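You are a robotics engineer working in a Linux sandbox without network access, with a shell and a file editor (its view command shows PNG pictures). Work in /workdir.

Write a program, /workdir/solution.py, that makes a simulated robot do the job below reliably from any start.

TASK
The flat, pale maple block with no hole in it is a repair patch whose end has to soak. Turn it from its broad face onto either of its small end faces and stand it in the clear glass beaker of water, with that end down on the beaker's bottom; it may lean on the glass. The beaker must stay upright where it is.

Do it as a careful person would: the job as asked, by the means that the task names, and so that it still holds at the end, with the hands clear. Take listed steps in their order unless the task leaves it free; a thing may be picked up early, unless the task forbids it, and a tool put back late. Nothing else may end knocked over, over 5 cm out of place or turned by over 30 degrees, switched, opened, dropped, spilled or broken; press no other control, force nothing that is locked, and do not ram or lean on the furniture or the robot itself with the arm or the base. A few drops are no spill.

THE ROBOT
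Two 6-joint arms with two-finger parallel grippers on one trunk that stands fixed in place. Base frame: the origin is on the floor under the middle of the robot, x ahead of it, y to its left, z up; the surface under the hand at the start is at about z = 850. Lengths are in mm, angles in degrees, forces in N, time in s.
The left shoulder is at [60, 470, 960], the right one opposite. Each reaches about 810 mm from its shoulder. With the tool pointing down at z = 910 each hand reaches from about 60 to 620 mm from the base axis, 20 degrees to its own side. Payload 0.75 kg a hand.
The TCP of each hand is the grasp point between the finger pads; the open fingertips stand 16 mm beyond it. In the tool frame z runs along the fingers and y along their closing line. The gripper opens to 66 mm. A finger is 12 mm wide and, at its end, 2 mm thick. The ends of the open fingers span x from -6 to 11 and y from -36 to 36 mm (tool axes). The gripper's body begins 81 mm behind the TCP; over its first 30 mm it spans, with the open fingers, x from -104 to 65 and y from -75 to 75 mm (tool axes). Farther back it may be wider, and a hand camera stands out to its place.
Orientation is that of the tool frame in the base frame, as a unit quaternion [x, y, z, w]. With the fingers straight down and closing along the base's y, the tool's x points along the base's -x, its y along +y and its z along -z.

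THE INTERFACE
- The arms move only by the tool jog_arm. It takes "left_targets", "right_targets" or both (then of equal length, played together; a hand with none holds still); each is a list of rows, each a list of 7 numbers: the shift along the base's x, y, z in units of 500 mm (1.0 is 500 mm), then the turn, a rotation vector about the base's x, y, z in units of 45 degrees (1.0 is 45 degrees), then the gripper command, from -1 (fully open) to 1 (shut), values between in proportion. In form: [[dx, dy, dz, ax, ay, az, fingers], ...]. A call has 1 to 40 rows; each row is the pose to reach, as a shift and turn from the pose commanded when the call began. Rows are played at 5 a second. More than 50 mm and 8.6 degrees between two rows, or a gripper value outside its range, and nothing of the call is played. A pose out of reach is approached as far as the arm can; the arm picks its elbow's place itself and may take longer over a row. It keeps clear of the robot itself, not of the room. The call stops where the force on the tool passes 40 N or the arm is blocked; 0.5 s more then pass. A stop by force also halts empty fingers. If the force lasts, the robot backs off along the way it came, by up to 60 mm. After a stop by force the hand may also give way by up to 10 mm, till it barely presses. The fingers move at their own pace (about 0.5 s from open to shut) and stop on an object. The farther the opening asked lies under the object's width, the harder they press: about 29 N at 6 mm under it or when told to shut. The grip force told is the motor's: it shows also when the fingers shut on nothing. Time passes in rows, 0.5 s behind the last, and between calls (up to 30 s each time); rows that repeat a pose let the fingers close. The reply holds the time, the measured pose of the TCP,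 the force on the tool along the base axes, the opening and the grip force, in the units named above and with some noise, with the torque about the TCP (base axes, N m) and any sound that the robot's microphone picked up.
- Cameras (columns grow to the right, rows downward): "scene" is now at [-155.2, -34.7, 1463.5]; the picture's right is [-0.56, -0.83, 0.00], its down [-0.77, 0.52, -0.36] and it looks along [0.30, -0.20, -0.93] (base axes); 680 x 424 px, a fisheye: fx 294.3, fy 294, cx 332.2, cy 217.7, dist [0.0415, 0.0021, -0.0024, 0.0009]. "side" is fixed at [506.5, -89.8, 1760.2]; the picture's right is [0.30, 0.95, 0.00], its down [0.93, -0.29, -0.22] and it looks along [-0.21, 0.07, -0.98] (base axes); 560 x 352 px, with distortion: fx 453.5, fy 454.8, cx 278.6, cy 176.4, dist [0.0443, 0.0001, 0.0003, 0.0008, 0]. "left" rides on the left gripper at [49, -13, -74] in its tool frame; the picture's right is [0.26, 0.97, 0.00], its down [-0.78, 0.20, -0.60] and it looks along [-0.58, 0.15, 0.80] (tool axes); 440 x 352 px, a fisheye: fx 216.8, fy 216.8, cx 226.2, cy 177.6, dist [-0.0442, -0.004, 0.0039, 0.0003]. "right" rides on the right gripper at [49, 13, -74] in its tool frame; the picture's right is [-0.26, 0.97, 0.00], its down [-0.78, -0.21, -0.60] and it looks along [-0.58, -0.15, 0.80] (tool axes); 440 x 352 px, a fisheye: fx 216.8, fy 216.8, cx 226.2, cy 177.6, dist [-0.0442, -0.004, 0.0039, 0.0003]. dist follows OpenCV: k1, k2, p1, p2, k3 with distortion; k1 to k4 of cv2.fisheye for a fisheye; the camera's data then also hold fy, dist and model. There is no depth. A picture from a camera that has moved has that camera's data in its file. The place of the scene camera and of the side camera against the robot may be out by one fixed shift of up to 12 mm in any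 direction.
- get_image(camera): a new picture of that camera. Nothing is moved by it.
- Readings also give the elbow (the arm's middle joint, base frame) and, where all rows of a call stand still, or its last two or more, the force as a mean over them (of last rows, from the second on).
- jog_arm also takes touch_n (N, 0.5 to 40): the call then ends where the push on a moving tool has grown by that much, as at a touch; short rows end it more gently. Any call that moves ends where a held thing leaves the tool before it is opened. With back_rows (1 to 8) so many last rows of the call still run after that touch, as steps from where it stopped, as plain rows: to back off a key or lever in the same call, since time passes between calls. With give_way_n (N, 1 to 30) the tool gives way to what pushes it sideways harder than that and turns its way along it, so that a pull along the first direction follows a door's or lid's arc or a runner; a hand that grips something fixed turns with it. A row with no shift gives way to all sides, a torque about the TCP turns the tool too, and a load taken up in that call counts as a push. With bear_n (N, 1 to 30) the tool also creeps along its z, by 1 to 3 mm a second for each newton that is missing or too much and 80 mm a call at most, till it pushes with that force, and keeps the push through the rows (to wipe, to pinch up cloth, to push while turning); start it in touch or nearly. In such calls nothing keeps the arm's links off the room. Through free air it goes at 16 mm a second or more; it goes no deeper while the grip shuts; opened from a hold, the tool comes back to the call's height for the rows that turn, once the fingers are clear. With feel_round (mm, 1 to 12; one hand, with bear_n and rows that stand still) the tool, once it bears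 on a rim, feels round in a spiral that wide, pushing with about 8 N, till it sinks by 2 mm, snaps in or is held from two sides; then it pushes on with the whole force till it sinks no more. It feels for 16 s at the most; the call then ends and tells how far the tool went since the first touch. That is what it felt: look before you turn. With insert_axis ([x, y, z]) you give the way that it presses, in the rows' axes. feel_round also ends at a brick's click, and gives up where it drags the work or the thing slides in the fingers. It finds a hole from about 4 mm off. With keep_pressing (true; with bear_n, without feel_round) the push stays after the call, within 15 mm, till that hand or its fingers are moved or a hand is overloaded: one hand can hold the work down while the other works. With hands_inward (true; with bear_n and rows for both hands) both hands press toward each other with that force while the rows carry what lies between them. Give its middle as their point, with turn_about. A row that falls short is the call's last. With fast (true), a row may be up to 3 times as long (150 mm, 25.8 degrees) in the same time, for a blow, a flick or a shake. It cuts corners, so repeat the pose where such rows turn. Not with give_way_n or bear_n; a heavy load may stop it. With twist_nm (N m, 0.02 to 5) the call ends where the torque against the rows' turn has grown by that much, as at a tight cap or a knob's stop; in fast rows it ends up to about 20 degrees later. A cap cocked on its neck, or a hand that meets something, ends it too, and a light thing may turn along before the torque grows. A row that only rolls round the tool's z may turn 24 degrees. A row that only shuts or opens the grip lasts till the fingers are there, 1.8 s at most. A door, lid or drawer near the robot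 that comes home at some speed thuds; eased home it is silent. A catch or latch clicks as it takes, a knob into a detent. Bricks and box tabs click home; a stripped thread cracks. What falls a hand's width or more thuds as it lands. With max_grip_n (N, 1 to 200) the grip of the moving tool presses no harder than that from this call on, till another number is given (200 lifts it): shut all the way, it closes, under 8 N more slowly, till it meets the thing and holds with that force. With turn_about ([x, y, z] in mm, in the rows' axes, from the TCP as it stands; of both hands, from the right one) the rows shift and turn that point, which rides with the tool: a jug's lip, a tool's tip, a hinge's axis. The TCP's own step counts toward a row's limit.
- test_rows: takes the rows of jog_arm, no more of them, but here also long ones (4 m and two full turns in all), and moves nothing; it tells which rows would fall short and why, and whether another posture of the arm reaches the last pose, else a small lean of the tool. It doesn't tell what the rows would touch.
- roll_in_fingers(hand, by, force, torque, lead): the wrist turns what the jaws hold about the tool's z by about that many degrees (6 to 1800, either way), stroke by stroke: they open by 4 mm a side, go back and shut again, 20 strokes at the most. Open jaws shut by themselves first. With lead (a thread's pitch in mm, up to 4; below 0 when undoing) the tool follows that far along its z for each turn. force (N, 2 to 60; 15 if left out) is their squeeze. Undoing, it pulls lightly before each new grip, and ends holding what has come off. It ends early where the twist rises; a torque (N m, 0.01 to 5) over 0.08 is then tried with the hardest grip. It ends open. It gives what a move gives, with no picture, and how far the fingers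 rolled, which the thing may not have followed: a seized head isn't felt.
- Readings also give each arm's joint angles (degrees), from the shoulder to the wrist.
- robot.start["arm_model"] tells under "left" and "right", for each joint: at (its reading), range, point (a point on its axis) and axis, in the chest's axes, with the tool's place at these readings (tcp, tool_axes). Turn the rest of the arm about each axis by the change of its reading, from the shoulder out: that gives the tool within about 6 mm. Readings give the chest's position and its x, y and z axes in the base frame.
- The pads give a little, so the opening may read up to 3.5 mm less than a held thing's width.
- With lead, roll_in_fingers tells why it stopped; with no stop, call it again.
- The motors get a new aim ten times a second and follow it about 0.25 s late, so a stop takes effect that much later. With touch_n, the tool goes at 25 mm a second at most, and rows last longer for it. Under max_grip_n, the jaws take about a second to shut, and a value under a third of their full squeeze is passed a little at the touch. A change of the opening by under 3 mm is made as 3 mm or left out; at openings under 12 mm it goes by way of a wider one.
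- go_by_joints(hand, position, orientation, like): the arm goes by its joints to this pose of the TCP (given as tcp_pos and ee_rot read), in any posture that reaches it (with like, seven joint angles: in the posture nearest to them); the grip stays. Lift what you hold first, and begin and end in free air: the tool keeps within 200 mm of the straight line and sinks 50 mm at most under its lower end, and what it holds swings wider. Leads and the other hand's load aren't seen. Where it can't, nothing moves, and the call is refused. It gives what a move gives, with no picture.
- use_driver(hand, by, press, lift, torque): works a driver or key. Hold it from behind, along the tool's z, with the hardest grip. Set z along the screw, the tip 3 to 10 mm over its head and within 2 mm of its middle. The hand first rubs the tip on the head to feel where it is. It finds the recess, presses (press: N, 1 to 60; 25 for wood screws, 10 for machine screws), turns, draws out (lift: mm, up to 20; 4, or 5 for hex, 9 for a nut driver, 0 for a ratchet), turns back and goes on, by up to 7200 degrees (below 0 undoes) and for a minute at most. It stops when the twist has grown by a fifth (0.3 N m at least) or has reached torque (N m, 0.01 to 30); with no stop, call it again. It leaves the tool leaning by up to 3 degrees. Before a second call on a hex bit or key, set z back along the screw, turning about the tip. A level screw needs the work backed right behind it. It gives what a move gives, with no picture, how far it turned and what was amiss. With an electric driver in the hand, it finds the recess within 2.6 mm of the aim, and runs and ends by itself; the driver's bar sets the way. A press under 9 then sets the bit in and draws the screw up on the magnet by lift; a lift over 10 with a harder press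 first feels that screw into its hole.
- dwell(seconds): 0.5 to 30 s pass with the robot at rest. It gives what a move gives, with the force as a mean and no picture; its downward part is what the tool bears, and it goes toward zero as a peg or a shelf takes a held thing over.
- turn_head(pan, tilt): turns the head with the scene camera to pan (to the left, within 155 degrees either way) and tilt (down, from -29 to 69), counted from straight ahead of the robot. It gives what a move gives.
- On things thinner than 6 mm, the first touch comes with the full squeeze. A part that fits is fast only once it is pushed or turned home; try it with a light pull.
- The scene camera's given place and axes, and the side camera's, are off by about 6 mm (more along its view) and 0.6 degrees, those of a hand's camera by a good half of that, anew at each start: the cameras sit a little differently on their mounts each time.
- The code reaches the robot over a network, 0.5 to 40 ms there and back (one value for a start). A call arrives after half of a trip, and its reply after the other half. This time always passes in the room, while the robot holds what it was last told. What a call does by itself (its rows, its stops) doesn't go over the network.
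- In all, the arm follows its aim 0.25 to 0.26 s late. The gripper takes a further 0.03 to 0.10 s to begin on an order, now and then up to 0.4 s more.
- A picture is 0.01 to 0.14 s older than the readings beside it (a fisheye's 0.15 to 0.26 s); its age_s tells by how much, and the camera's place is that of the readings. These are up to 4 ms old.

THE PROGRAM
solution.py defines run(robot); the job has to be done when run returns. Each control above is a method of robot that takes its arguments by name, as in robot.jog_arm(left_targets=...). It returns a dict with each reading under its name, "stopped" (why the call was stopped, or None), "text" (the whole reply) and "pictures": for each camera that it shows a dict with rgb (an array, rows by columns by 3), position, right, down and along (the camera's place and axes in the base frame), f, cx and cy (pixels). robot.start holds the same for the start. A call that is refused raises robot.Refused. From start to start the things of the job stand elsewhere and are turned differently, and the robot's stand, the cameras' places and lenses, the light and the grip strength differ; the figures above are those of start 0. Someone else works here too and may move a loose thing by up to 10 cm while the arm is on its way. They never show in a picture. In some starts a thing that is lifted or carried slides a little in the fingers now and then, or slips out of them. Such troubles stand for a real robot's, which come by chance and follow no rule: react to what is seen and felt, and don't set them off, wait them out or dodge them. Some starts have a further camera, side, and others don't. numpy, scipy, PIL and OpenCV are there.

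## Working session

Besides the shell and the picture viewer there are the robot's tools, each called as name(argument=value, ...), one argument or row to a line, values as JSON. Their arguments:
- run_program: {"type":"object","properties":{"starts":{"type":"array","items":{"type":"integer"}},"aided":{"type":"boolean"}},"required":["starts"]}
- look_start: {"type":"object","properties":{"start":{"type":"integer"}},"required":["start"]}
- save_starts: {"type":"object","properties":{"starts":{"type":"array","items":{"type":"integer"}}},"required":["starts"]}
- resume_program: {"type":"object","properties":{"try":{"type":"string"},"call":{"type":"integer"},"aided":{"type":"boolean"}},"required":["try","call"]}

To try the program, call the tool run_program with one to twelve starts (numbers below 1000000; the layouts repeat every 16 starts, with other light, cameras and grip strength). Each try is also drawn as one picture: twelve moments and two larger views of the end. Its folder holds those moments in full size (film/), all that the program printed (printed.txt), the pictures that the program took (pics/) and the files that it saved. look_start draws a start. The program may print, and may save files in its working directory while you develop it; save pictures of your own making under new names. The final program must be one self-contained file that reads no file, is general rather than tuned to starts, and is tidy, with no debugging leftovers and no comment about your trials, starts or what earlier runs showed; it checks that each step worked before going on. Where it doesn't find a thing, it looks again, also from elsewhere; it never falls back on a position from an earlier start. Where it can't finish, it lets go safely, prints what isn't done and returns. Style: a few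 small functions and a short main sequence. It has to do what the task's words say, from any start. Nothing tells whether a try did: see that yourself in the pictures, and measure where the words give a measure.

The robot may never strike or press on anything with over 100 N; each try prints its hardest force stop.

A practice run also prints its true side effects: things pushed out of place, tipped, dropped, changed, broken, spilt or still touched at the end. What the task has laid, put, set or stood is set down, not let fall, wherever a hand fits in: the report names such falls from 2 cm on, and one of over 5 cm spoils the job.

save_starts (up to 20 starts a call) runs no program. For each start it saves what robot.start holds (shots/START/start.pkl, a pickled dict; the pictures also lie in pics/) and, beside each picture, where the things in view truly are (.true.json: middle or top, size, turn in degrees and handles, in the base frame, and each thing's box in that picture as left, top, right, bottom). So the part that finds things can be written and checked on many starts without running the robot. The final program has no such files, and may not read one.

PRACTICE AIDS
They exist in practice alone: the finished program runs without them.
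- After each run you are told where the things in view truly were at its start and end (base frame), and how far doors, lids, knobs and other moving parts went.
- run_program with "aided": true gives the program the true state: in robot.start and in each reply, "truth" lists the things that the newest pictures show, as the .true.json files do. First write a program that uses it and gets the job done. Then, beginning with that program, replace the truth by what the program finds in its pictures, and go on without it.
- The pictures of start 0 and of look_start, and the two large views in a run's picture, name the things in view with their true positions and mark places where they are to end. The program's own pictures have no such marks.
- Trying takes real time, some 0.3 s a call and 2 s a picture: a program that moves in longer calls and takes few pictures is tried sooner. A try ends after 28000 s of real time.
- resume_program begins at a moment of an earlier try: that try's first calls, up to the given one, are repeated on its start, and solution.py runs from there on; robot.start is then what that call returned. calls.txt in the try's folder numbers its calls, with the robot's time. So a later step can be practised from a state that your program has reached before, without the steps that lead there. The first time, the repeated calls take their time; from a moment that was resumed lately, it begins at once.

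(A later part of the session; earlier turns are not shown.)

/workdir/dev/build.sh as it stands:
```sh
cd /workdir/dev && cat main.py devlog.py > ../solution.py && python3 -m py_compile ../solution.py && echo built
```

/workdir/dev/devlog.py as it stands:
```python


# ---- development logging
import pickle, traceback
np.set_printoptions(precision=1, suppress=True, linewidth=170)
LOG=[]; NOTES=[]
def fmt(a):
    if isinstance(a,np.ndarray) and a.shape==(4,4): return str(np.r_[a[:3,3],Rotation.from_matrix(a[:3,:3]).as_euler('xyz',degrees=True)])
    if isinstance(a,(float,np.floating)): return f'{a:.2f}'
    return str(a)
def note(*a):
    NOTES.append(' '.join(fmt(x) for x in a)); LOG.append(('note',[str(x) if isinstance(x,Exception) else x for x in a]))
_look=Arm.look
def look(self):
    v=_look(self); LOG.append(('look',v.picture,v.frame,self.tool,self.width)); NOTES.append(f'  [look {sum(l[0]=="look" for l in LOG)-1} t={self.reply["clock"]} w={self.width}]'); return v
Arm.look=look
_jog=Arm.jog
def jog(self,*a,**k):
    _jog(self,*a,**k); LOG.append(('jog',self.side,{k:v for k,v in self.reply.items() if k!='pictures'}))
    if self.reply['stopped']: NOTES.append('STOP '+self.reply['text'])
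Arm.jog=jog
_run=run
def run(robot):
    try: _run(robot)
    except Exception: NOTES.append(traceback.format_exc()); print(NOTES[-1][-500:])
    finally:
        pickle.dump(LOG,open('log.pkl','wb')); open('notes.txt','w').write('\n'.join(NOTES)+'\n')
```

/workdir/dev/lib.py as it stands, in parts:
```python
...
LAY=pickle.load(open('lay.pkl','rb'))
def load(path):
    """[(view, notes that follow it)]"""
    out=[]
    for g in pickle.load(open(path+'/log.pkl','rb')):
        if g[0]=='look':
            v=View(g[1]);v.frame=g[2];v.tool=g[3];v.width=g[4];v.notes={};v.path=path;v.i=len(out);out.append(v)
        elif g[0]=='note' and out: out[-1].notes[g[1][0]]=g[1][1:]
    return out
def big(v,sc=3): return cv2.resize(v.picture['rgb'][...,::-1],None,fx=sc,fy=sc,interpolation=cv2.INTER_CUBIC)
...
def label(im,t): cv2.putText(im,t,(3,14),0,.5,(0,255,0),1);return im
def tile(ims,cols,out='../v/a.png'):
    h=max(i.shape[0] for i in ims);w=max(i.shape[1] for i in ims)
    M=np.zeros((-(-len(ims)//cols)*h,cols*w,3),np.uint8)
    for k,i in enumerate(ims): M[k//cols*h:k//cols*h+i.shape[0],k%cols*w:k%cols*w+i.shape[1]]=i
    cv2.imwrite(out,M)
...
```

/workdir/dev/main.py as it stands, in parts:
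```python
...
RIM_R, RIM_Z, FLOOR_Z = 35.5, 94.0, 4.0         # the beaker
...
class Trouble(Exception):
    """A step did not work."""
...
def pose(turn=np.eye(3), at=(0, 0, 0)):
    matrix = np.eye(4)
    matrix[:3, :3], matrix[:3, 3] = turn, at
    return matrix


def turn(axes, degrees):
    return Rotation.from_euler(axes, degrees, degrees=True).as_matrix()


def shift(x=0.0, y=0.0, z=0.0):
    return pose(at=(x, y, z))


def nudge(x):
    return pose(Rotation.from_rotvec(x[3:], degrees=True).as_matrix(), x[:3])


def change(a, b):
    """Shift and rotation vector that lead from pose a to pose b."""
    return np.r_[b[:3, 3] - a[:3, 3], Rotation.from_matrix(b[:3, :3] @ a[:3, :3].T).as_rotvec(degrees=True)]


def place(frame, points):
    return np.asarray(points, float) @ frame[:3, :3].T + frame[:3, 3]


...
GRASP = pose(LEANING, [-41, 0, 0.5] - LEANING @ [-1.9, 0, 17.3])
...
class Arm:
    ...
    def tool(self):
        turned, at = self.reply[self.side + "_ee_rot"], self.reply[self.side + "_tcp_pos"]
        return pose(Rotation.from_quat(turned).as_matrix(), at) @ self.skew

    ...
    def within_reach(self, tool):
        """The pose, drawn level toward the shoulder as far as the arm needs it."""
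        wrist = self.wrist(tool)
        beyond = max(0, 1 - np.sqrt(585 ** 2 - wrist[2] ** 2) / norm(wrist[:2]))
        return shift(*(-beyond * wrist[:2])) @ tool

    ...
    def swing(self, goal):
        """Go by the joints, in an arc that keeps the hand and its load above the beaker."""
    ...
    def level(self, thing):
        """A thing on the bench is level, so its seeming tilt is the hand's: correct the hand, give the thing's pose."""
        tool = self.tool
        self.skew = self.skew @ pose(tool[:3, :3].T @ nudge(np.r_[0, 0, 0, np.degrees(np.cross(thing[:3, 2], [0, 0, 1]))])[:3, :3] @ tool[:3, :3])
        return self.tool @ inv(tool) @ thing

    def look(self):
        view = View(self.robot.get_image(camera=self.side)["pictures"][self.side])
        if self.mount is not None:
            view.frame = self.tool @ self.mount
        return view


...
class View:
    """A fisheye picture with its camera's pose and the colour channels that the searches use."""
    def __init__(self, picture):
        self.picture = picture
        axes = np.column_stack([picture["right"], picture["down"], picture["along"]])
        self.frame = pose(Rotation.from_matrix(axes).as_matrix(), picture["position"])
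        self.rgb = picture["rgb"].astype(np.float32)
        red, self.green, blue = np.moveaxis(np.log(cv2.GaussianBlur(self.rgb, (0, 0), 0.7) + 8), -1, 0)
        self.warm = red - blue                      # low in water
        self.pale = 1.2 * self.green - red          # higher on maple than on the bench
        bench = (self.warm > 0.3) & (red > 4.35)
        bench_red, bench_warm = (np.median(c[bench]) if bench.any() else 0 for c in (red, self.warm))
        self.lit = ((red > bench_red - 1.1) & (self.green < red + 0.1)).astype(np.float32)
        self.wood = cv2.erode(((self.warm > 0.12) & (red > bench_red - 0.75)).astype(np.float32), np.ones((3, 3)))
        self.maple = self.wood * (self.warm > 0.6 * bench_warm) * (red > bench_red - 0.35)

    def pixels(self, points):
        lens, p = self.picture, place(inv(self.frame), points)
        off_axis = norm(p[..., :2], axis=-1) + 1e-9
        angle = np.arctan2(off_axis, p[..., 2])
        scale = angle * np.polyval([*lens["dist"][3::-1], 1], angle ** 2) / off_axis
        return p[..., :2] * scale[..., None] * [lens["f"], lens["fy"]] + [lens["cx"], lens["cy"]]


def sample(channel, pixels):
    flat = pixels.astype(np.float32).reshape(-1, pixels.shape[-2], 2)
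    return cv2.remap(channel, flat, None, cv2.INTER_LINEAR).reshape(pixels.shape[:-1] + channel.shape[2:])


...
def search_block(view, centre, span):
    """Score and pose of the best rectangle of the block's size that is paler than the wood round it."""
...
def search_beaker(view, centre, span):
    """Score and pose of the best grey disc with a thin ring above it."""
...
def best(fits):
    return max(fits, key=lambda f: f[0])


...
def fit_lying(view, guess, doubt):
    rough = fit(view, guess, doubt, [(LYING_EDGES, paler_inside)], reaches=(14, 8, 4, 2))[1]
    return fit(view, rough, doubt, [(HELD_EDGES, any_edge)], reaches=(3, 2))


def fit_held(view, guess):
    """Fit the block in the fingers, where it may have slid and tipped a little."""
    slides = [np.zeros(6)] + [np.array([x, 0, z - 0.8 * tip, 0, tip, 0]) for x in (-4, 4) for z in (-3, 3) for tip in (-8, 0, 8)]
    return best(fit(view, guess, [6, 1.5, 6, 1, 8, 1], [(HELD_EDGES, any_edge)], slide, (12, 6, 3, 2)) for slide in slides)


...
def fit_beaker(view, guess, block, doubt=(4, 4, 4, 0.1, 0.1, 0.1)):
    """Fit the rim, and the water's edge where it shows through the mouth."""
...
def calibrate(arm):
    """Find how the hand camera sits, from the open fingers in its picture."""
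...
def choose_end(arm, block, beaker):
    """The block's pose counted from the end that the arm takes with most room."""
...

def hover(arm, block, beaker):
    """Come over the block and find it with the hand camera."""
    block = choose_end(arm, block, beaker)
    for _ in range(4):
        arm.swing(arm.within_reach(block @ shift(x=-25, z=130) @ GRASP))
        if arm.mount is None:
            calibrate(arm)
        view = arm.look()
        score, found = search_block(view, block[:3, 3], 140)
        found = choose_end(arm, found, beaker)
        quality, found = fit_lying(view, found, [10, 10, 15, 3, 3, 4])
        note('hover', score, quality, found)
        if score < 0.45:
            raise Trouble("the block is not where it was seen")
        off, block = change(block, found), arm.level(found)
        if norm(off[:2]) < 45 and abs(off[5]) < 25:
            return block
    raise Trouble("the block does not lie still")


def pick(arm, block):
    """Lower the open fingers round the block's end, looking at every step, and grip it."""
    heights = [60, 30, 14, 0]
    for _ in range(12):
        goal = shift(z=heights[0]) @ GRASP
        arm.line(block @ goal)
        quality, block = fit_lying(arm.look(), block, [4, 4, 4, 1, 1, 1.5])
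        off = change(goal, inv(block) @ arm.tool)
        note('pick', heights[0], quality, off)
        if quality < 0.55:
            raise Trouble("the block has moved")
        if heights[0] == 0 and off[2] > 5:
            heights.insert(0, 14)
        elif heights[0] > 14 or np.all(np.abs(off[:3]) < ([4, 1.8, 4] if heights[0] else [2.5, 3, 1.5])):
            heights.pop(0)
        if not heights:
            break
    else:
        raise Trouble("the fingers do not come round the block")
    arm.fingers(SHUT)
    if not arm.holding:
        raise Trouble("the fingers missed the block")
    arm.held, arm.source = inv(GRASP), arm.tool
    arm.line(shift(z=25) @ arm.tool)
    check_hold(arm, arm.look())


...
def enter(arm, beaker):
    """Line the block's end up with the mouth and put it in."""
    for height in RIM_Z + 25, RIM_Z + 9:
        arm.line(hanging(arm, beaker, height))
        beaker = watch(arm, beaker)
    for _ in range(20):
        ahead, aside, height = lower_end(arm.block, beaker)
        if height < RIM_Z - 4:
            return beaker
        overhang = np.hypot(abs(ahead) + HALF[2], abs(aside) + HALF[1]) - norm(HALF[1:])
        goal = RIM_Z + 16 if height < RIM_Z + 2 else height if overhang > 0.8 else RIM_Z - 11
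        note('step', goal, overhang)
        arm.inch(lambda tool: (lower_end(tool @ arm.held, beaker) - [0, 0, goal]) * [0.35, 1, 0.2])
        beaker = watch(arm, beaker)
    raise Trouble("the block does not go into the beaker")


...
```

View /workdir/v/a.png

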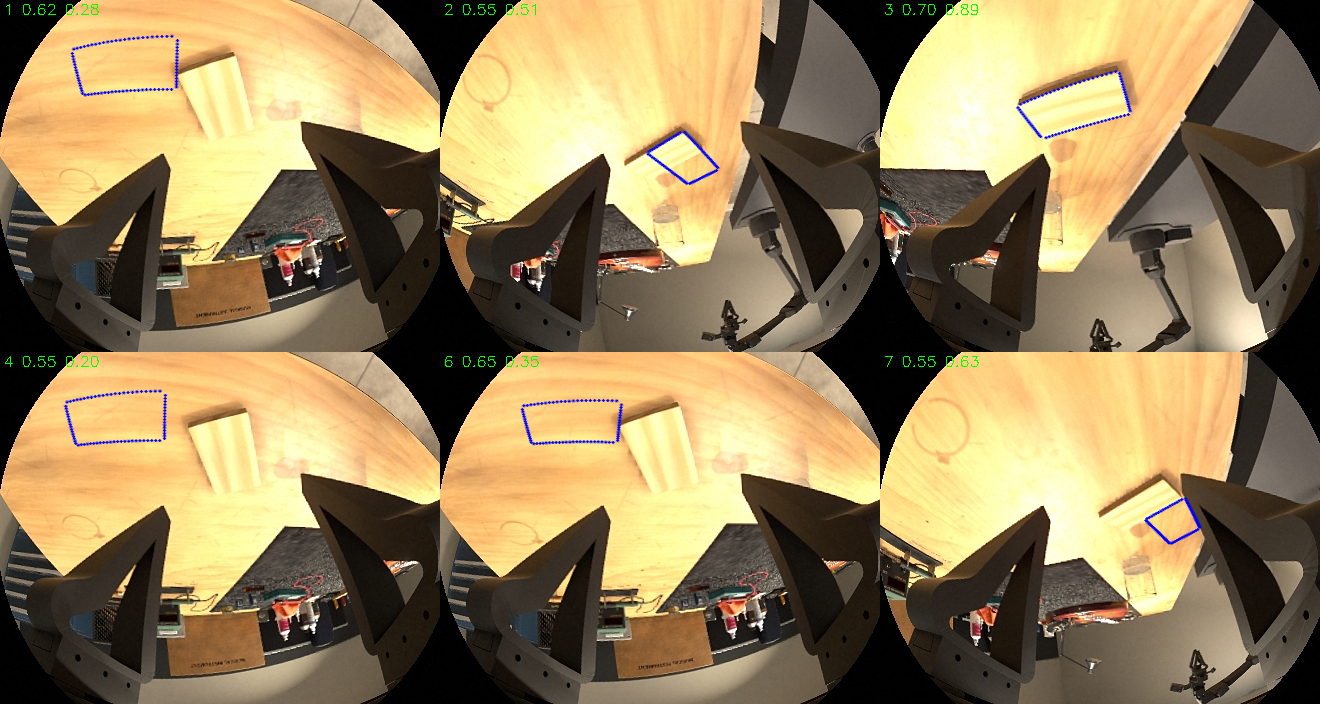

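```bash
cd /workdir/dev; cat t19.py | head -40; cat > t38.py <<'E'
exec(open('lib.py').read())
sat=[]
for s in range(76):
    st=pickle.load(open(f'../shots/{s}/start.pkl','rb'));r=[]
    for c in('right','scene'):
        v=View(st['pictures'][c]);b=LAY[s%16][0];B=pose(turn('z',LAY[s%16][1]),b)
        P=place(B,[[x,y,6] for x in range(-40,41,10) for y in(-15,0,15)])[None]
        r.append(np.median(sample(v.rgb,v.pixels(P))[0],0))
    sat.append((r[0][1],s,r[0].astype(int).tolist(),r[1].astype(int).tolist()))
print(sorted(sat)[-14:],sorted(sat)[:4])
v=load('../runs/020_start40')[1]
def g(x,a,b): return cv2.cvtColor(np.clip((x-a)/(b-a)*255,0,255).astype(np.uint8),cv2.COLOR_GRAY2BGR)
bl=np.log(cv2.GaussianBlur(v.rgb,(0,0),.7)[...,2]+8)
tile([label(cv2.resize(i[20:200,60:330],None,fx=1.8,fy=1.8),t) for i,t in((big(v,1),'rgb'),(g(v.pale,.7,1.2),'pale'),(g(v.warm,0,1),'warm'),(g(v.wood,0,1),'wood'),(g(v.maple,0,1),'maple'),(g(bl,4.5,5.6),'blue'))],3)
print(v.rgb[90,215],v.rgb[120,235],v.rgb[90,270],v.rgb[120,170],v.rgb[150,230])
E
python3 t38.py
```

```text
exec(open('t16.py').read().split('if __name__')[0])
ST=[pickle.load(open(f'../shots/{s}/start.pkl','rb'))['pictures']['scene'] for s in range(76)]
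def blocks(S):
    out=[]
    for s in S:
        L=LAY[s%16];v=View(ST[s]);B=search_block(v,WORKPLACE,300)
        u=v.pixels(np.array(L[0]));cv2.circle(v.maple,tuple(int(a) for a in u),22,0,-1);B2=search_block(v,WORKPLACE,300)
        out.append((B[0]-B2[0],s,B[0],B2[0],norm(B[1][:2,3]-L[0][:2]),*B2[1][:2,3]))
    return np.array(sorted(out))
def beakers(S):
    out=[]
    for s in S:
        L=LAY[s%16];v=View(ST[s]);B=search_beaker(v,WORKPLACE,300)
        u=v.pixels(np.array(L[2])-[0,0,20]);cv2.circle(v.lit,tuple(int(a) for a in u),18,0,-1);B2=search_beaker(v,WORKPLACE,300)
        out.append((B[0]-B2[0],s,B[0],B2[0],norm(B[1][:2,3]-L[2][:2]),*B2[1][:2,3]))
    return np.array(sorted(out))
np.set_printoptions(precision=2)
if __name__=='__main__':
  o=beakers(range(76));print(o[:8],o[:,2].min(),o[:,3].max(),o[:,4].max())
  o=blocks(range(76));print(o[:8],o[:,2].min(),o[:,3].max(),o[:,4].max())
  S=[int(a) for a in o[:20,1]]
  for MW,MR,DK,MINW in((.6,.4,.7,1),(.5,.3,.7,1),(.5,.4,.5,1),(.5,.4,.9,1),(.5,.4,.7,.3)):
    o=blocks(S);print(MW,MR,DK,MINW,o[:6,0],o[:,2].min().round(2),o[:,3].max().round(2),o[:,4].max().round())
[(np.float32(208.30078), 74, [238, 208, 148], [224, 183, 124]), (np.float32(209.98242), 0, [238, 209, 148], [253, 223, 160]), (np.float32(210.28125), 42, [250, 210, 145], [188, 154, 104]), (np.float32(212.36719), 64, [245, 212, 151], [211, 189, 137]), (np.float32(212.77734), 45, [254, 212, 153], [218, 181, 123]), (np.float32(216.0625), 65, [254, 216, 138], [236, 197, 128]), (np.float32(219.15625), 55, [246, 219, 162], [247, 213, 153]), (np.float32(219.75), 75, [252, 219, 147], [209, 175, 110]), (np.float32(223.50781), 59, [251, 223, 160], [226, 192, 129]), (np.float32(229.0625), 57, [253, 229, 163], [229, 200, 139]), (np.float32(230.65625), 28, [245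, 230, 178], [232, 211, 157]), (np.float32(232.98438), 8, [254, 232, 165], [217, 183, 124]), (np.float32(234.10547), 40, [253, 234, 146], [217, 174, 108]), (np.float32(241.0625), 9, [254, 241, 167], [232, 195, 135])] [(np.float32(33.1875), 70, [45, 33, 20], [208, 180, 123]), (np.float32(42.03125), 54, [57, 42, 26], [227, 203, 147]), (np.float32(44.078125), 6, [61, 44, 30], [223, 188, 121]), (np.float32(140.27344), 38, [169, 140, 102], [213, 176, 118])]
[255. 255. 182.] [254. 235. 151.] [255. 255. 178.] [255. 205. 123.] [252. 249. 160.]
```

View /workdir/v/a.png

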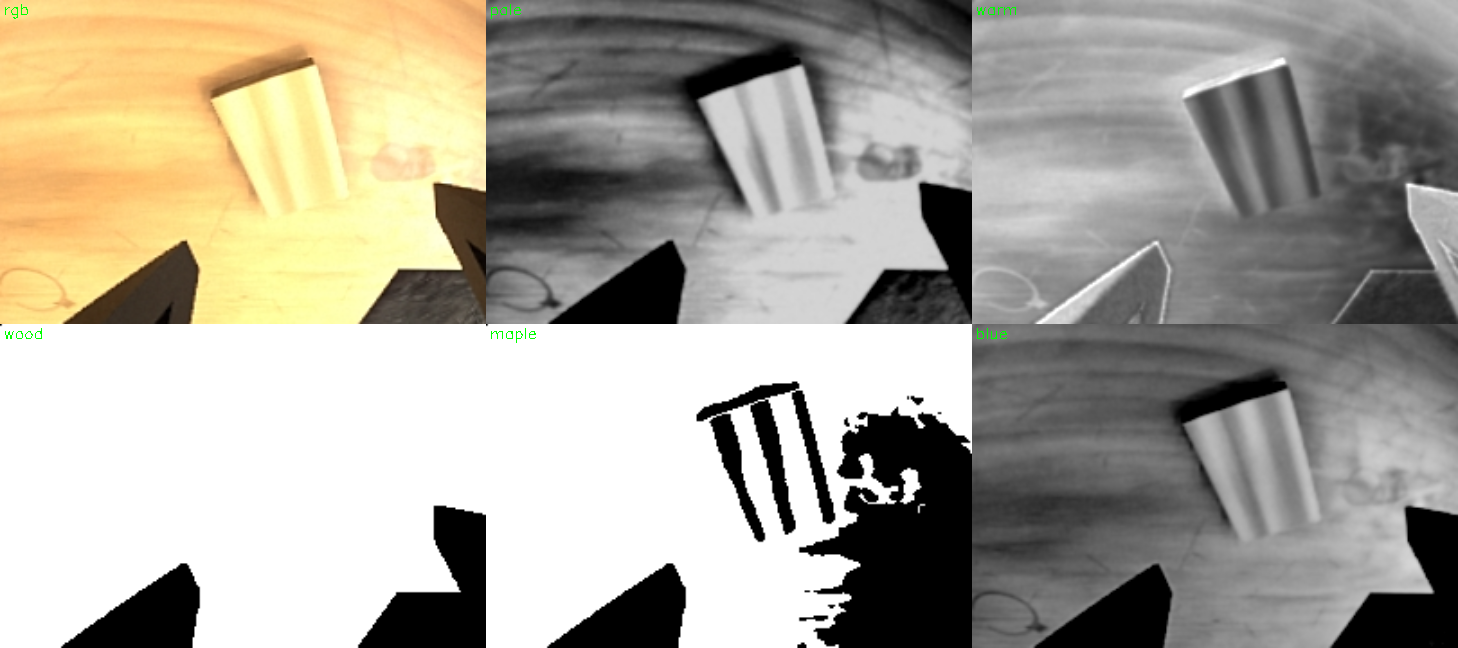

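```bash
cd /workdir/runs; for s in 33 37 36 35; do grep -E "^(step|inch|insert|peek|lower)" 020_start$s/notes.txt | awk '/^step/{s=$2" "$3;next} /^inch/{i=$0;next} {print s,i,"|",$0; s="";i=""}' | sed 's/insert//;s/inch//' | cut -c1-118; done
```

```text
  | peek 0.80 0.67 [373.7  75.7 846.4   4.6   2.4  21.3]
  |  0.64 [  3.1  -6.1 122.2] [-0.2  0.6] [0. 0.] [384.9  66.7 939.5] [-0.7, -6.5, -2.7]
  |  0.62 [ -1.9  -1.5 100.3] [ 0.1 -0.5] [-0. -0.] [386.4  66.5 940.6] [0.5, 1.9, -0.6]
100.35 1.90  [ 0.   0.  10.1] |  0.63 [ -1.6   0.2 101.6] [-0.1  0.2] [-0. -0.] [386.   66.1 939.7] [-2.4, -3.6, -1.4]
83.00 0.52  [-0.  17.2  0. ] |  0.57 [-1.8  1.5 94. ] [-0.5  0.1] [-0.  0.] [386.1  66.5 939.9] [-5.0, -13.7, -1.6]
110.00 1.91  [ -2.4 -15.    0. ] |  0.66 [  0.3   2.6 102.4] [-0.   1.2] [-0.1  0. ] [386.1  66.1 939.3] [-0.3, -6.4, 
102.44 2.59  [  0.   0. -17.] |  0.62 [  0.7   1.6 103.6] [0.1 0.5] [-0.1  0. ] [385.9  66.  939.4] [1.5, 5.5, -0.8]
103.62 1.72  [  0.    0.  -10.7] |  0.65 [  0.8   0.7 104. ] [0.2 0.1] [-0.1  0. ] [386.1  66.  940.2] [-2.4, -2.9, -4
103.97 0.85  [ 0.   0.  -4.6] |  0.63 [  1.   -1.1 104.7] [-0.  -0.9] [-0.1  0. ] [386.   66.3 939.8] [0.9, 5.9, -2.2]
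104.71 1.31  [1.3 0.  0. ] |  0.63 [  1.9   0.8 107.5] [ 0.1 -0.2] [-0.1  0. ] [386.   66.4 940.2] [3.4, 9.1, 0.6]
107.52 1.15  [ 0.   0.  -4.9] |  0.70 [  2.9   1.  108.7] [ 0.2 -0.6] [-0.2  0. ] [386.3  66.1 939.6] [-1.7, -3.7, -4.
108.72 1.68  [  4.5   0.  -32.6] |  0.66 [  1.4   0.  110.5] [ 0.4 -3.7] [-0.2  0. ] [386.   66.3 940.2] [-1.1, -3.3, 
83.00 0.33  [-0.  25.9  0. ] |  0.69 [ 1.2  0.6 90.7] [-0.5 -5.2] [-0.2  0. ] [386.6  67.3 940.7] [1.5, 1.4, -0.3]
110.00 0.80  [  0. -17.   0.] |  0.64 [  1.3   1.8 104.5] [ 0.4 -3.2] [-0.2  0. ] [386.2  67.1 940. ] [2.3, 9.3, -0.1]
104.51 2.03  [  0.    0.  -11.8] |  0.70 [  0.8   0.6 104.6] [ 0.2 -4.5] [-0.2  0. ] [386.1  66.7 940.2] [-1.3, -2.2, 
83.00 0.72  [-0.  20.4  0. ] |  0.70 [ 1.3  0.2 84.5] [-1.  -6.3] [-0.2  0. ] [386.2  67.4 940.1] [0.3, 0.2, -1.8]
  | lower 0.64 [ 0.4 -0.2 55.1] [386.8  66.6 940.1] [-0.2  0. ] [2.8, 5.0, -2.1]
  | lower 0.67 [-1.2 -0.4 28.8] [386.7  65.3 940.8] [-0.2  0. ] [2.3, 5.8, 0.6]
  | lower 0.48 [-1.7 -2.1  6.1] [387.8  67.8 939. ] [-0.2  0. ] [-2.1, -7.9, -1.1]
  | peek 0.83 0.60 [455.  105.3 847.1  -2.2   0.4  85.4]
  |  0.61 [ -0.5   0.4 121.5] [-0.2 -0.6] [-0. -0.] [447.8 109.3 939.5] [12.4, 12.3, 3.2]
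  |  0.66 [ -1.6   1.2 103. ] [-0.4  0.5] [-0. -0.] [448.  108.1 937.8] [1.4, -0.1, -2.0]
102.96 1.53  [ 0.   0.  -7.5] |  0.63 [ -1.2  -0.2 106.3] [-0.2 -0.4] [-0.1 -0. ] [447.7 108.5 938. ] [-0.9, 0.4, -3.1
83.00 0.47  [ 0.  19.4  0. ] |  0.67 [-0.7  0.7 92.1] [-0.8  0.2] [-0. -0.] [447.3 108.4 938.2] [-5.8, -6.4, -3.7]
110.00 0.81  [  0.  -15.1   0. ] |  0.67 [ -1.    1.5 100.9] [-0.5 -0.2] [-0.1 -0.1] [447.8 108.7 938.9] [-5.7, -7.3, 
100.91 1.70  [ 0.   0.  -9.6] |  0.65 [ -0.2   0.2 102.7] [-0.3 -1.3] [-0.1 -0.1] [448.  108.8 938.5] [0.3, -0.4, -2.7
83.00 0.22  [ 0.  16.3  0. ] |  0.69 [ 0.6  1.1 91.4] [-0.9 -0.8] [-0.1 -0.1] [447.5 108.1 938.1] [-8.9, -8.2, -3.3]
110.00 1.22  [ -0.6 -15.5   0. ] |  0.65 [  0.1   0.8 103.2] [-0.2 -1.1] [-0.1 -0.1] [447.3 108.9 938.6] [9.7, 11.7, 1
103.19 0.84  [ 0.   0.  -5.2] |  0.65 [ -0.2   1.2 103.9] [-0.3 -1.3] [-0.1 -0.1] [447.1 109.  938.7] [-1.3, -1.6, -3.
103.94 1.16  [ 0.   0.  -7.2] |  0.63 [  0.   -1.3 102.8] [-0.2 -2.7] [-0.1 -0.1] [447.4 108.7 938.5] [13.2, 12.5, 1.1
102.81 1.25  [0.  0.  7.9] |  0.65 [ -1.3   0.7 101.3] [-0.7 -1.3] [-0.1 -0.1] [447.6 108.7 938.6] [1.5, 1.5, -2.4]
101.32 1.00  [ 0.   0.  -4.5] |  0.64 [ -0.9   0.9 102.1] [-0.5 -2. ] [-0.1 -0.2] [447.4 108.8 938.6] [4.1, 4.2, -1.6]
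102.07 1.07  [ 0.   0.  -5.7] |  0.65 [ -1.2   2.5 102. ] [-0.6 -2.1] [-0.1 -0.2] [447.6 108.8 938.9] [-2.4, -2.5, -3.
102.00 2.68  [  0.    0.  -15.6] |  0.63 [ -1.    1.2 102.7] [-0.5 -3.3] [-0.1 -0.2] [447.3 108.7 938.5] [-7.7, -4.8, 
102.71 1.38  [ 0.   0.  -7.6] |  0.65 [ -0.4  -0.5 104. ] [-0.2 -4.3] [-0.1 -0.2] [447.4 108.8 938.3] [12.2, 12.1, 1.6
83.00 0.62  [ 0.  17.6  0. ] |  0.66 [-1.6  0.8 88.1] [-1.5 -3. ] [-0.2 -0.2] [447.4 108.2 938.4] [1.3, 2.1, -1.0]
  | lower 0.73 [-3.2  0.7 50.5] [446.2 107.9 938.2] [-0.2 -0.2] [-10.5, -9.9, -3.8]
  | lower 0.67 [ 1.7  1.1 24.7] [446.3 107.2 937.3] [-0.2 -0.2] [-0.9, -1.4, -2.4]
  | lower 0.44 [-0.5  2.   1.6] [446.9 106.2 940.9] [-0.2 -0.3] [-5.7, -4.8, -2.6]
  | peek 0.92 0.76 [307.7  77.3 856.7  -1.7  -1.7 115.9]
  |  0.67 [  1.9  -5.7 123. ] [ 0.  -0.8] [0. 0.] [303.7  66.7 947.3] [10.4, 9.3, 2.5]
  |  0.68 [ -1.5  -0.3 103.3] [-0.2 -0.7] [0.1 0.1] [303.1  67.6 948.4] [6.6, 5.5, 0.6]
83.00 0.61  [ 0.  20.8  0. ] |  0.71 [-1.7  0.9 93.8] [-0.9  1.6] [0.1 0.1] [301.2  67.3 949. ] [-1.6, -1.4, 2.8]
110.00 1.29  [  0.  -17.1   0. ] |  0.68 [-4.1  2.7 99.2] [-1.4  0.5] [0.1 0.1] [302.6  67.8 948.8] [9.0, 8.6, 2.2]
99.22 3.62  [  5.3   0.  -38. ] |  0.69 [ 0.3  1.8 98.3] [-1.4 -3.1] [0.2 0.1] [302.3  68.4 948.5] [1.7, 2.0, -2.4]
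98.30 1.82  [  0.   0. -11.] |  0.69 [-0.3  0.5 98. ] [-1.6 -4.4] [0.3 0.2] [302.8  68.2 948.5] [5.6, 7.6, 0.8]
83.00 0.54  [ 0.  15.3 -4.4] |  0.72 [-2.3 -0.7 81.4] [-2.1 -3.6] [0.3 0.2] [301.9  68.5 948.6] [-0.6, 0.0, -1.9]
  | lower 0.63 [-1.9  0.5 53.3] [300.1  68.1 949.6] [0.3 0.2] [0.7, 1.1, -2.9]
  | lower 0.58 [-0.5  0.8 25.5] [299.3  68.9 949.4] [0.4 0.2] [2.6, 2.8, -2.1]
  | lower 0.48 [1.2 1.  9.2] [299.7  69.  951.2] [0.4 0.2] [4.9, 5.7, 0.4]
  | peek 0.78 0.63 [463.8 152.3 850.2  -0.5  -0.6  33.3]
  |  0.82 [  3.9  -2.1 128.6] [0.2 0.6] [-0.  0.] [455.8 151.6 938.1] [-9.5, -24.6, -8.2]
  |  0.86 [ -1.4  -1.7 100.8] [-0.1 -0.3] [-0.   0.1] [456.7 152.6 936.4] [0.3, -5.0, -3.6]
100.81 1.95  [ 0.   0.  10.7] |  0.88 [ -1.8   0.5 101. ] [-0.2  1.4] [-0.1  0.1] [457.2 152.3 936.3] [7.5, 18.4, 3.0]
101.04 0.87  [-0.5  0.   0. ] |  0.89 [ -1.8   0.6 100.4] [-0.2  1.5] [-0.1  0.2] [457.2 152.3 936.6] [6.2, 17.6, 1.9]
100.37 1.01  [-0.6  0.   0. ] |  0.85 [ -0.8  -1.7 101.3] [-0.  1.] [-0.1  0.2] [457.1 152.5 936.6] [-0.3, 0.2, -2.5]
101.35 1.80  [ 0.   0.  10.6] |  0.87 [ -0.9   0.7 100.8] [-0.1  2.5] [-0.2  0.2] [457.2 152.4 936.6] [4.6, 12.2, 1.0]
100.85 0.88  [-0.6  0.   0. ] |  0.86 [ -0.8  -1.2 101.7] [0.  1.6] [-0.2  0.3] [457.1 152.4 936.5] [-0.3, 1.0, -1.2]
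101.65 1.33  [0.  0.  7.6] |  0.86 [ -0.1   0.5 102.1] [0.3 2.9] [-0.2  0.3] [457.3 152.2 936.8] [2.7, 6.5, 0.4]
83.00 0.52  [ 0. 15.  0.] |  0.88 [-4.  -1.  83.5] [-1.3  0.9] [-0.2  0.3] [456.7 152.9 936.3] [-6.9, -17.9, -5.2]
  | lower 0.88 [-2.6 -1.5 47.7] [456.8 153.9 938.2] [-0.2  0.3] [-5.6, -16.9, -3.9]
  | lower 0.92 [ 0.4 -1.5 25.7] [456.9 154.5 940.4] [-0.2  0.4] [-0.8, -2.5, -0.3]
  | lower 0.61 [-1.  -2.2  7. ] [456.4 155.6 938.4] [-0.2  0.4] [-6.9, -18.3, -0.4]
```

```bash
cd /workdir/dev; cat > t39.py <<'E'
import pickle,sys,numpy as np
np.set_printoptions(precision=2,suppress=True,linewidth=200)
L=pickle.load(open(sys.argv[1]+'/log.pkl','rb'));on=False;prev=None
for g in L:
    if g[0]=='jog' and g[1]=='right': j=np.delete(g[2]['right_joint angles'],2);dj=j-prev if prev is not None else 0;prev=j
    if g[0]=='note' and g[1][0]=='inch': on=True
    if g[0]=='follow' and on:
        _,_,start,strain,target,ways,end,band,hold,force,tq=g;on=False
        print('d',(target-start)[[0,1,5]],'s',strain,'got',end-start,'read',dj)
E
python3 t39.py ../runs/020_start37
```

```text
d [ 0.    0.   -0.75] s [0.01 0.48 0.   0.   0.   0.  ] got [ 0.01 -0.07 -0.41 -0.12  0.24 -0.63] read [ 0.  -0.1 -0.5 -0.1  0.4 -0.7]
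d [0.   1.94 0.  ] s [-0.01  0.07  0.41  0.12 -0.24  0.  ] got [ 0.06  1.02  0.42  0.63 -0.17 -0.76] read [ 0.   1.   0.7  0.6 -0.4 -0.8]
d [ 0.   -1.51  0.  ] s [-0.06  0.   -0.42 -0.12  0.17  0.15] got [ 0.12 -0.84 -0.07 -0.54 -0.08  0.6 ] read [ 0.2 -0.8 -0.2 -0.7  0.   0.8]
d [ 0.    0.   -0.96] s [-0.12  0.    0.07  0.12  0.08 -0.15] got [-0.    0.06 -0.23  0.19  0.17 -1.3 ] read [ 0.  -0.1 -0.1  0.1  0.1 -1.2]
d [0.   1.63 0.  ] s [ 0.   -0.06  0.23 -0.12 -0.17  0.  ] got [ 0.04  0.81  0.45  0.61 -0.11 -0.75] read [ 0.   1.   0.2  0.8  0.  -0.9]
d [-0.06 -1.55  0.  ] s [-0.04  0.   -0.45 -0.12  0.11  0.15] got [-0.03 -0.89 -0.31 -0.23  0.21  0.47] read [ 0.  -1.   0.  -0.1  0.   0.3]
d [ 0.    0.   -0.52] s [-0.03  0.    0.31  0.12 -0.21 -0.15] got [ 0.03 -0.11 -0.01 -0.17  0.15 -0.1 ] read [ 0.   0.  -0.2 -0.3  0.3  0. ]
d [ 0.    0.   -0.72] s [-0.03  0.11  0.01  0.12 -0.15  0.  ] got [ 0.04 -0.08  0.47  0.36 -0.45 -1.61] read [ 0.  -0.1  0.4  0.4 -0.3 -1.6]
d [0.   0.   0.79] s [-0.04  0.08 -0.45 -0.12  0.25  0.  ] got [-0.02  0.03 -0.13 -0.76  0.13  1.84] read [ 0.   0.   0.  -0.7  0.   1.8]
d [ 0.    0.   -0.45] s [ 0.02 -0.03  0.13  0.12 -0.13  0.  ] got [ 0.01 -0.04  0.05  0.45  0.28 -1.17] read [ 0.  -0.1  0.   0.4  0.3 -1.1]
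d [ 0.    0.   -0.57] s [-0.01  0.04 -0.05 -0.12 -0.25  0.  ] got [-0.    0.01 -0.12 -0.1   0.49 -0.07] read [ 0.   0.   0.   0.   0.4 -0.3]
d [ 0.    0.   -1.56] s [ 0.   -0.01  0.12  0.1  -0.25 -0.15] got [-0.   -0.09  0.13  0.25  0.17 -1.72] read [ 0.   0.  -0.1  0.1  0.3 -1.5]
d [ 0.    0.   -0.76] s [ 0.    0.09 -0.13 -0.12 -0.17  0.  ] got [-0.01 -0.02  0.1   0.42 -0.13 -1.16] read [ 0.   0.   0.1  0.3 -0.1 -1. ]
d [0.   1.76 0.  ] s [ 0.01  0.02 -0.1  -0.12  0.13  0.  ] got [-0.01  1.1   0.18 -0.34  0.08  0.3 ] read [ 0.   1.   0.4  0.  -0.1  0.1]
```

```bash
cd /workdir/dev; python3 - <<'E'
s=open('main.py').read()
s=s.replace("""        self.pale = 1.2 * self.green - red          # higher on maple than on the bench
""","""        self.pale = 1.2 * self.green - red + np.clip(blue - 5, 0, None)     # high on maple; blue is the last to clip
""")
s=s.replace("self.wood * (self.warm > 0.6 * bench_warm) *","self.wood * ((self.warm > 0.6 * bench_warm) | (red > 5.55)) *")
a=s.index("def hover(");b=s.index("def pick(")
s=s[:a]+'''def find_lying(view, expected):
    """Quality and pose of the block in a near picture, its ends named as in the expected pose."""
    guesses = [search_block(view, expected[:3, 3], span)[1] for span in (30, 140)]
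    guesses = [guess @ pose(turn("z", 180 * (guess[:3, 0] @ expected[:3, 0] < 0))) for guess in guesses]
    return best(fit_lying(view, guess, [10, 10, 15, 3, 3, 4]) for guess in guesses)


def hover(arm, block, beaker):
    """Come over the block and find it with the hand camera."""
    for _ in range(3):
        expected = choose_end(arm, block, beaker)
        arm.swing(arm.within_reach(expected @ shift(x=-25, z=130) @ GRASP))
        calibrate(arm)
        quality, block = find_lying(arm.look(), expected)
        note('hover', 0, quality, block)
        if quality < 0.68:
            raise Trouble("the block is not where it was seen")
        off, block = change(expected, block), arm.level(block)
        if norm(off[:2]) < 45 and abs(off[5]) < 25:
            return block
    raise Trouble("the block does not lie still")


'''+s[b:]
s=s.replace("height if overhang > 0.8 else RIM_Z - 11","height if overhang > 0.8 else RIM_Z - 13").replace("    for _ in range(20):\n        ahead","    for _ in range(30):\n        ahead")
open('main.py','w').write(s)
E
sh build.sh; cat > t40.py <<'E'
exec(open('lib.py').read())
from multiprocessing import Pool
note=lambda *a:None
def regain(v,target):
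    if not target: return v
    g=np.median(v.rgb[...,1][(v.warm>.3)&(v.rgb[...,0]>70)]);p=dict(v.picture);p['rgb']=np.clip(v.rgb*target/g,0,255).astype(np.uint8)
    w=View(p);w.frame=v.frame;return w
def one(p):
    V=load(p);out=[];rng=np.random.default_rng(1)
    def first(f): return next((v for v in V if f(v.notes)),None)
    H=first(lambda n:'hover' in n and n['hover'][1]>.8);P=[first(lambda n:'pick' in n and n['pick'][0]==h and n['pick'][1]>.6) for h in(60,0)]
    L=first(lambda n:'held' in n);K=first(lambda n:'peek' in n);I=[v for v in V if 'insert' in v.notes][1:2]
    G=[v for v in V if 'gap' in v.notes]
    for t in TARGETS:
        r={}
        B=H.notes['hover'][2];q,F=find_lying(regain(H,t),B@nudge([10,-12,0,0,0,3]));r['hover']=(q,norm((F-B)[:3,3]))
        for v,n in zip(P,('p60','p0')):
            if v is None: continue
            o=v.notes['pick'][2];T=shift(z=v.notes['pick'][0])@GRASP;T=pose(nudge(o)[:3,:3]@T[:3,:3],T[:3,3]+o[:3]);B=v.tool@inv(T)
            q,F=fit_lying(regain(v,t),B@nudge([1.5,-1.5,1,0,0,.5]),[4,4,4,1,1,1.5]);r[n]=(q,norm(place(F,[-41,0,0])-place(B,[-41,0,0])))
        for v,n in [(L,'lift'),(K,'hpeek')]+[(i,'hins') for i in I]:
            if v is None: continue
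            B=v.tool@inv(GRASP)@nudge(v.notes['held'][1]);w=regain(v,t);q,F=fit_held(w,B@nudge([1.5,-.5,1,0,1,0]));r[n]=(q,norm((place(inv(B)@F,[55,0,0]))[1:]*[1,.35]))
            if n=='hpeek':
                K0=v.notes['peek'][2];s,F=search_beaker(w,K0[:3,3]+[9,7,0],140);q,F=fit_beaker(w,F,B,[10,10,15,3,3,.1]);r['peek']=(q,norm(place(F,[0,0,94])-place(K0,[0,0,94])))
            if n=='hins':
                n_=v.notes['insert'];z=np.r_[n_[3]/57.3,1];K0=pose(Rotation.from_rotvec(np.cross([0,0,1],z)).as_matrix(),n_[4]-94*z/norm(z))
                q,F=fit_beaker(w,K0@shift(1,-1,1),B);r['rim']=(q,norm((inv(B)[:3,:3]@(place(F,[0,0,94])-n_[4]))*[.2,1,.35]))
        out.append(r)
    return p[8:],out
TARGETS=(0,85,205,230)
if __name__=='__main__':
    with Pool(2) as pool: R=pool.map(one,sorted(sum((glob.glob(f'../runs/{a}_*') for a in sys.argv[1:]),[])))
    for k,t in enumerate(TARGETS):
        print('bench green',t)
        for n in('hover','p60','p0','lift','hpeek','peek','hins','rim'):
            a=[(o[k][n][0],o[k][n][1],p) for p,o in R if n in o[k]]
            print('  ',n,'q',[(round(x[0],2),x[2][-2:]) for x in sorted(a)[:3]],'err',[(round(float(x[1]),1),x[2][-2:]) for x in sorted(a,key=lambda x:-x[1])[:3]])
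E
export OMP_NUM_THREADS=1; time python3 t40.py 016 020
```

```text
builtmultiprocessing.pool.RemoteTraceback: 
"""
Traceback (most recent call last):
  File "/workdir/dev/t40.py", line 16, in one
    B=H.notes['hover'][2];q,F=find_lying(regain(H,t),B@nudge([10,-12,0,0,0,3]));r['hover']=(q,norm((F-B)[:3,3]))
      ^^^^^^^
AttributeError: 'NoneType' object has no attribute 'notes'
"""

The above exception was the direct cause of the following exception:

Traceback (most recent call last):
  File "/workdir/dev/t40.py", line 33, in <module>
    with Pool(2) as pool: R=pool.map(one,sorted(sum((glob.glob(f'../runs/{a}_*') for a in sys.argv[1:]),[])))
                            ~~~~~~~~^^^^^^^^^^^^^^^^^^^^^^^^^^^^^^^^^^^^^^^^^^^^^^^^^^^^^^^^^^^^^^^^^^^^^^^^^
AttributeError: 'NoneType' object has no attribute 'notes'

real	1m13.115s
user	2m14.705s
sys	0m1.885s
```

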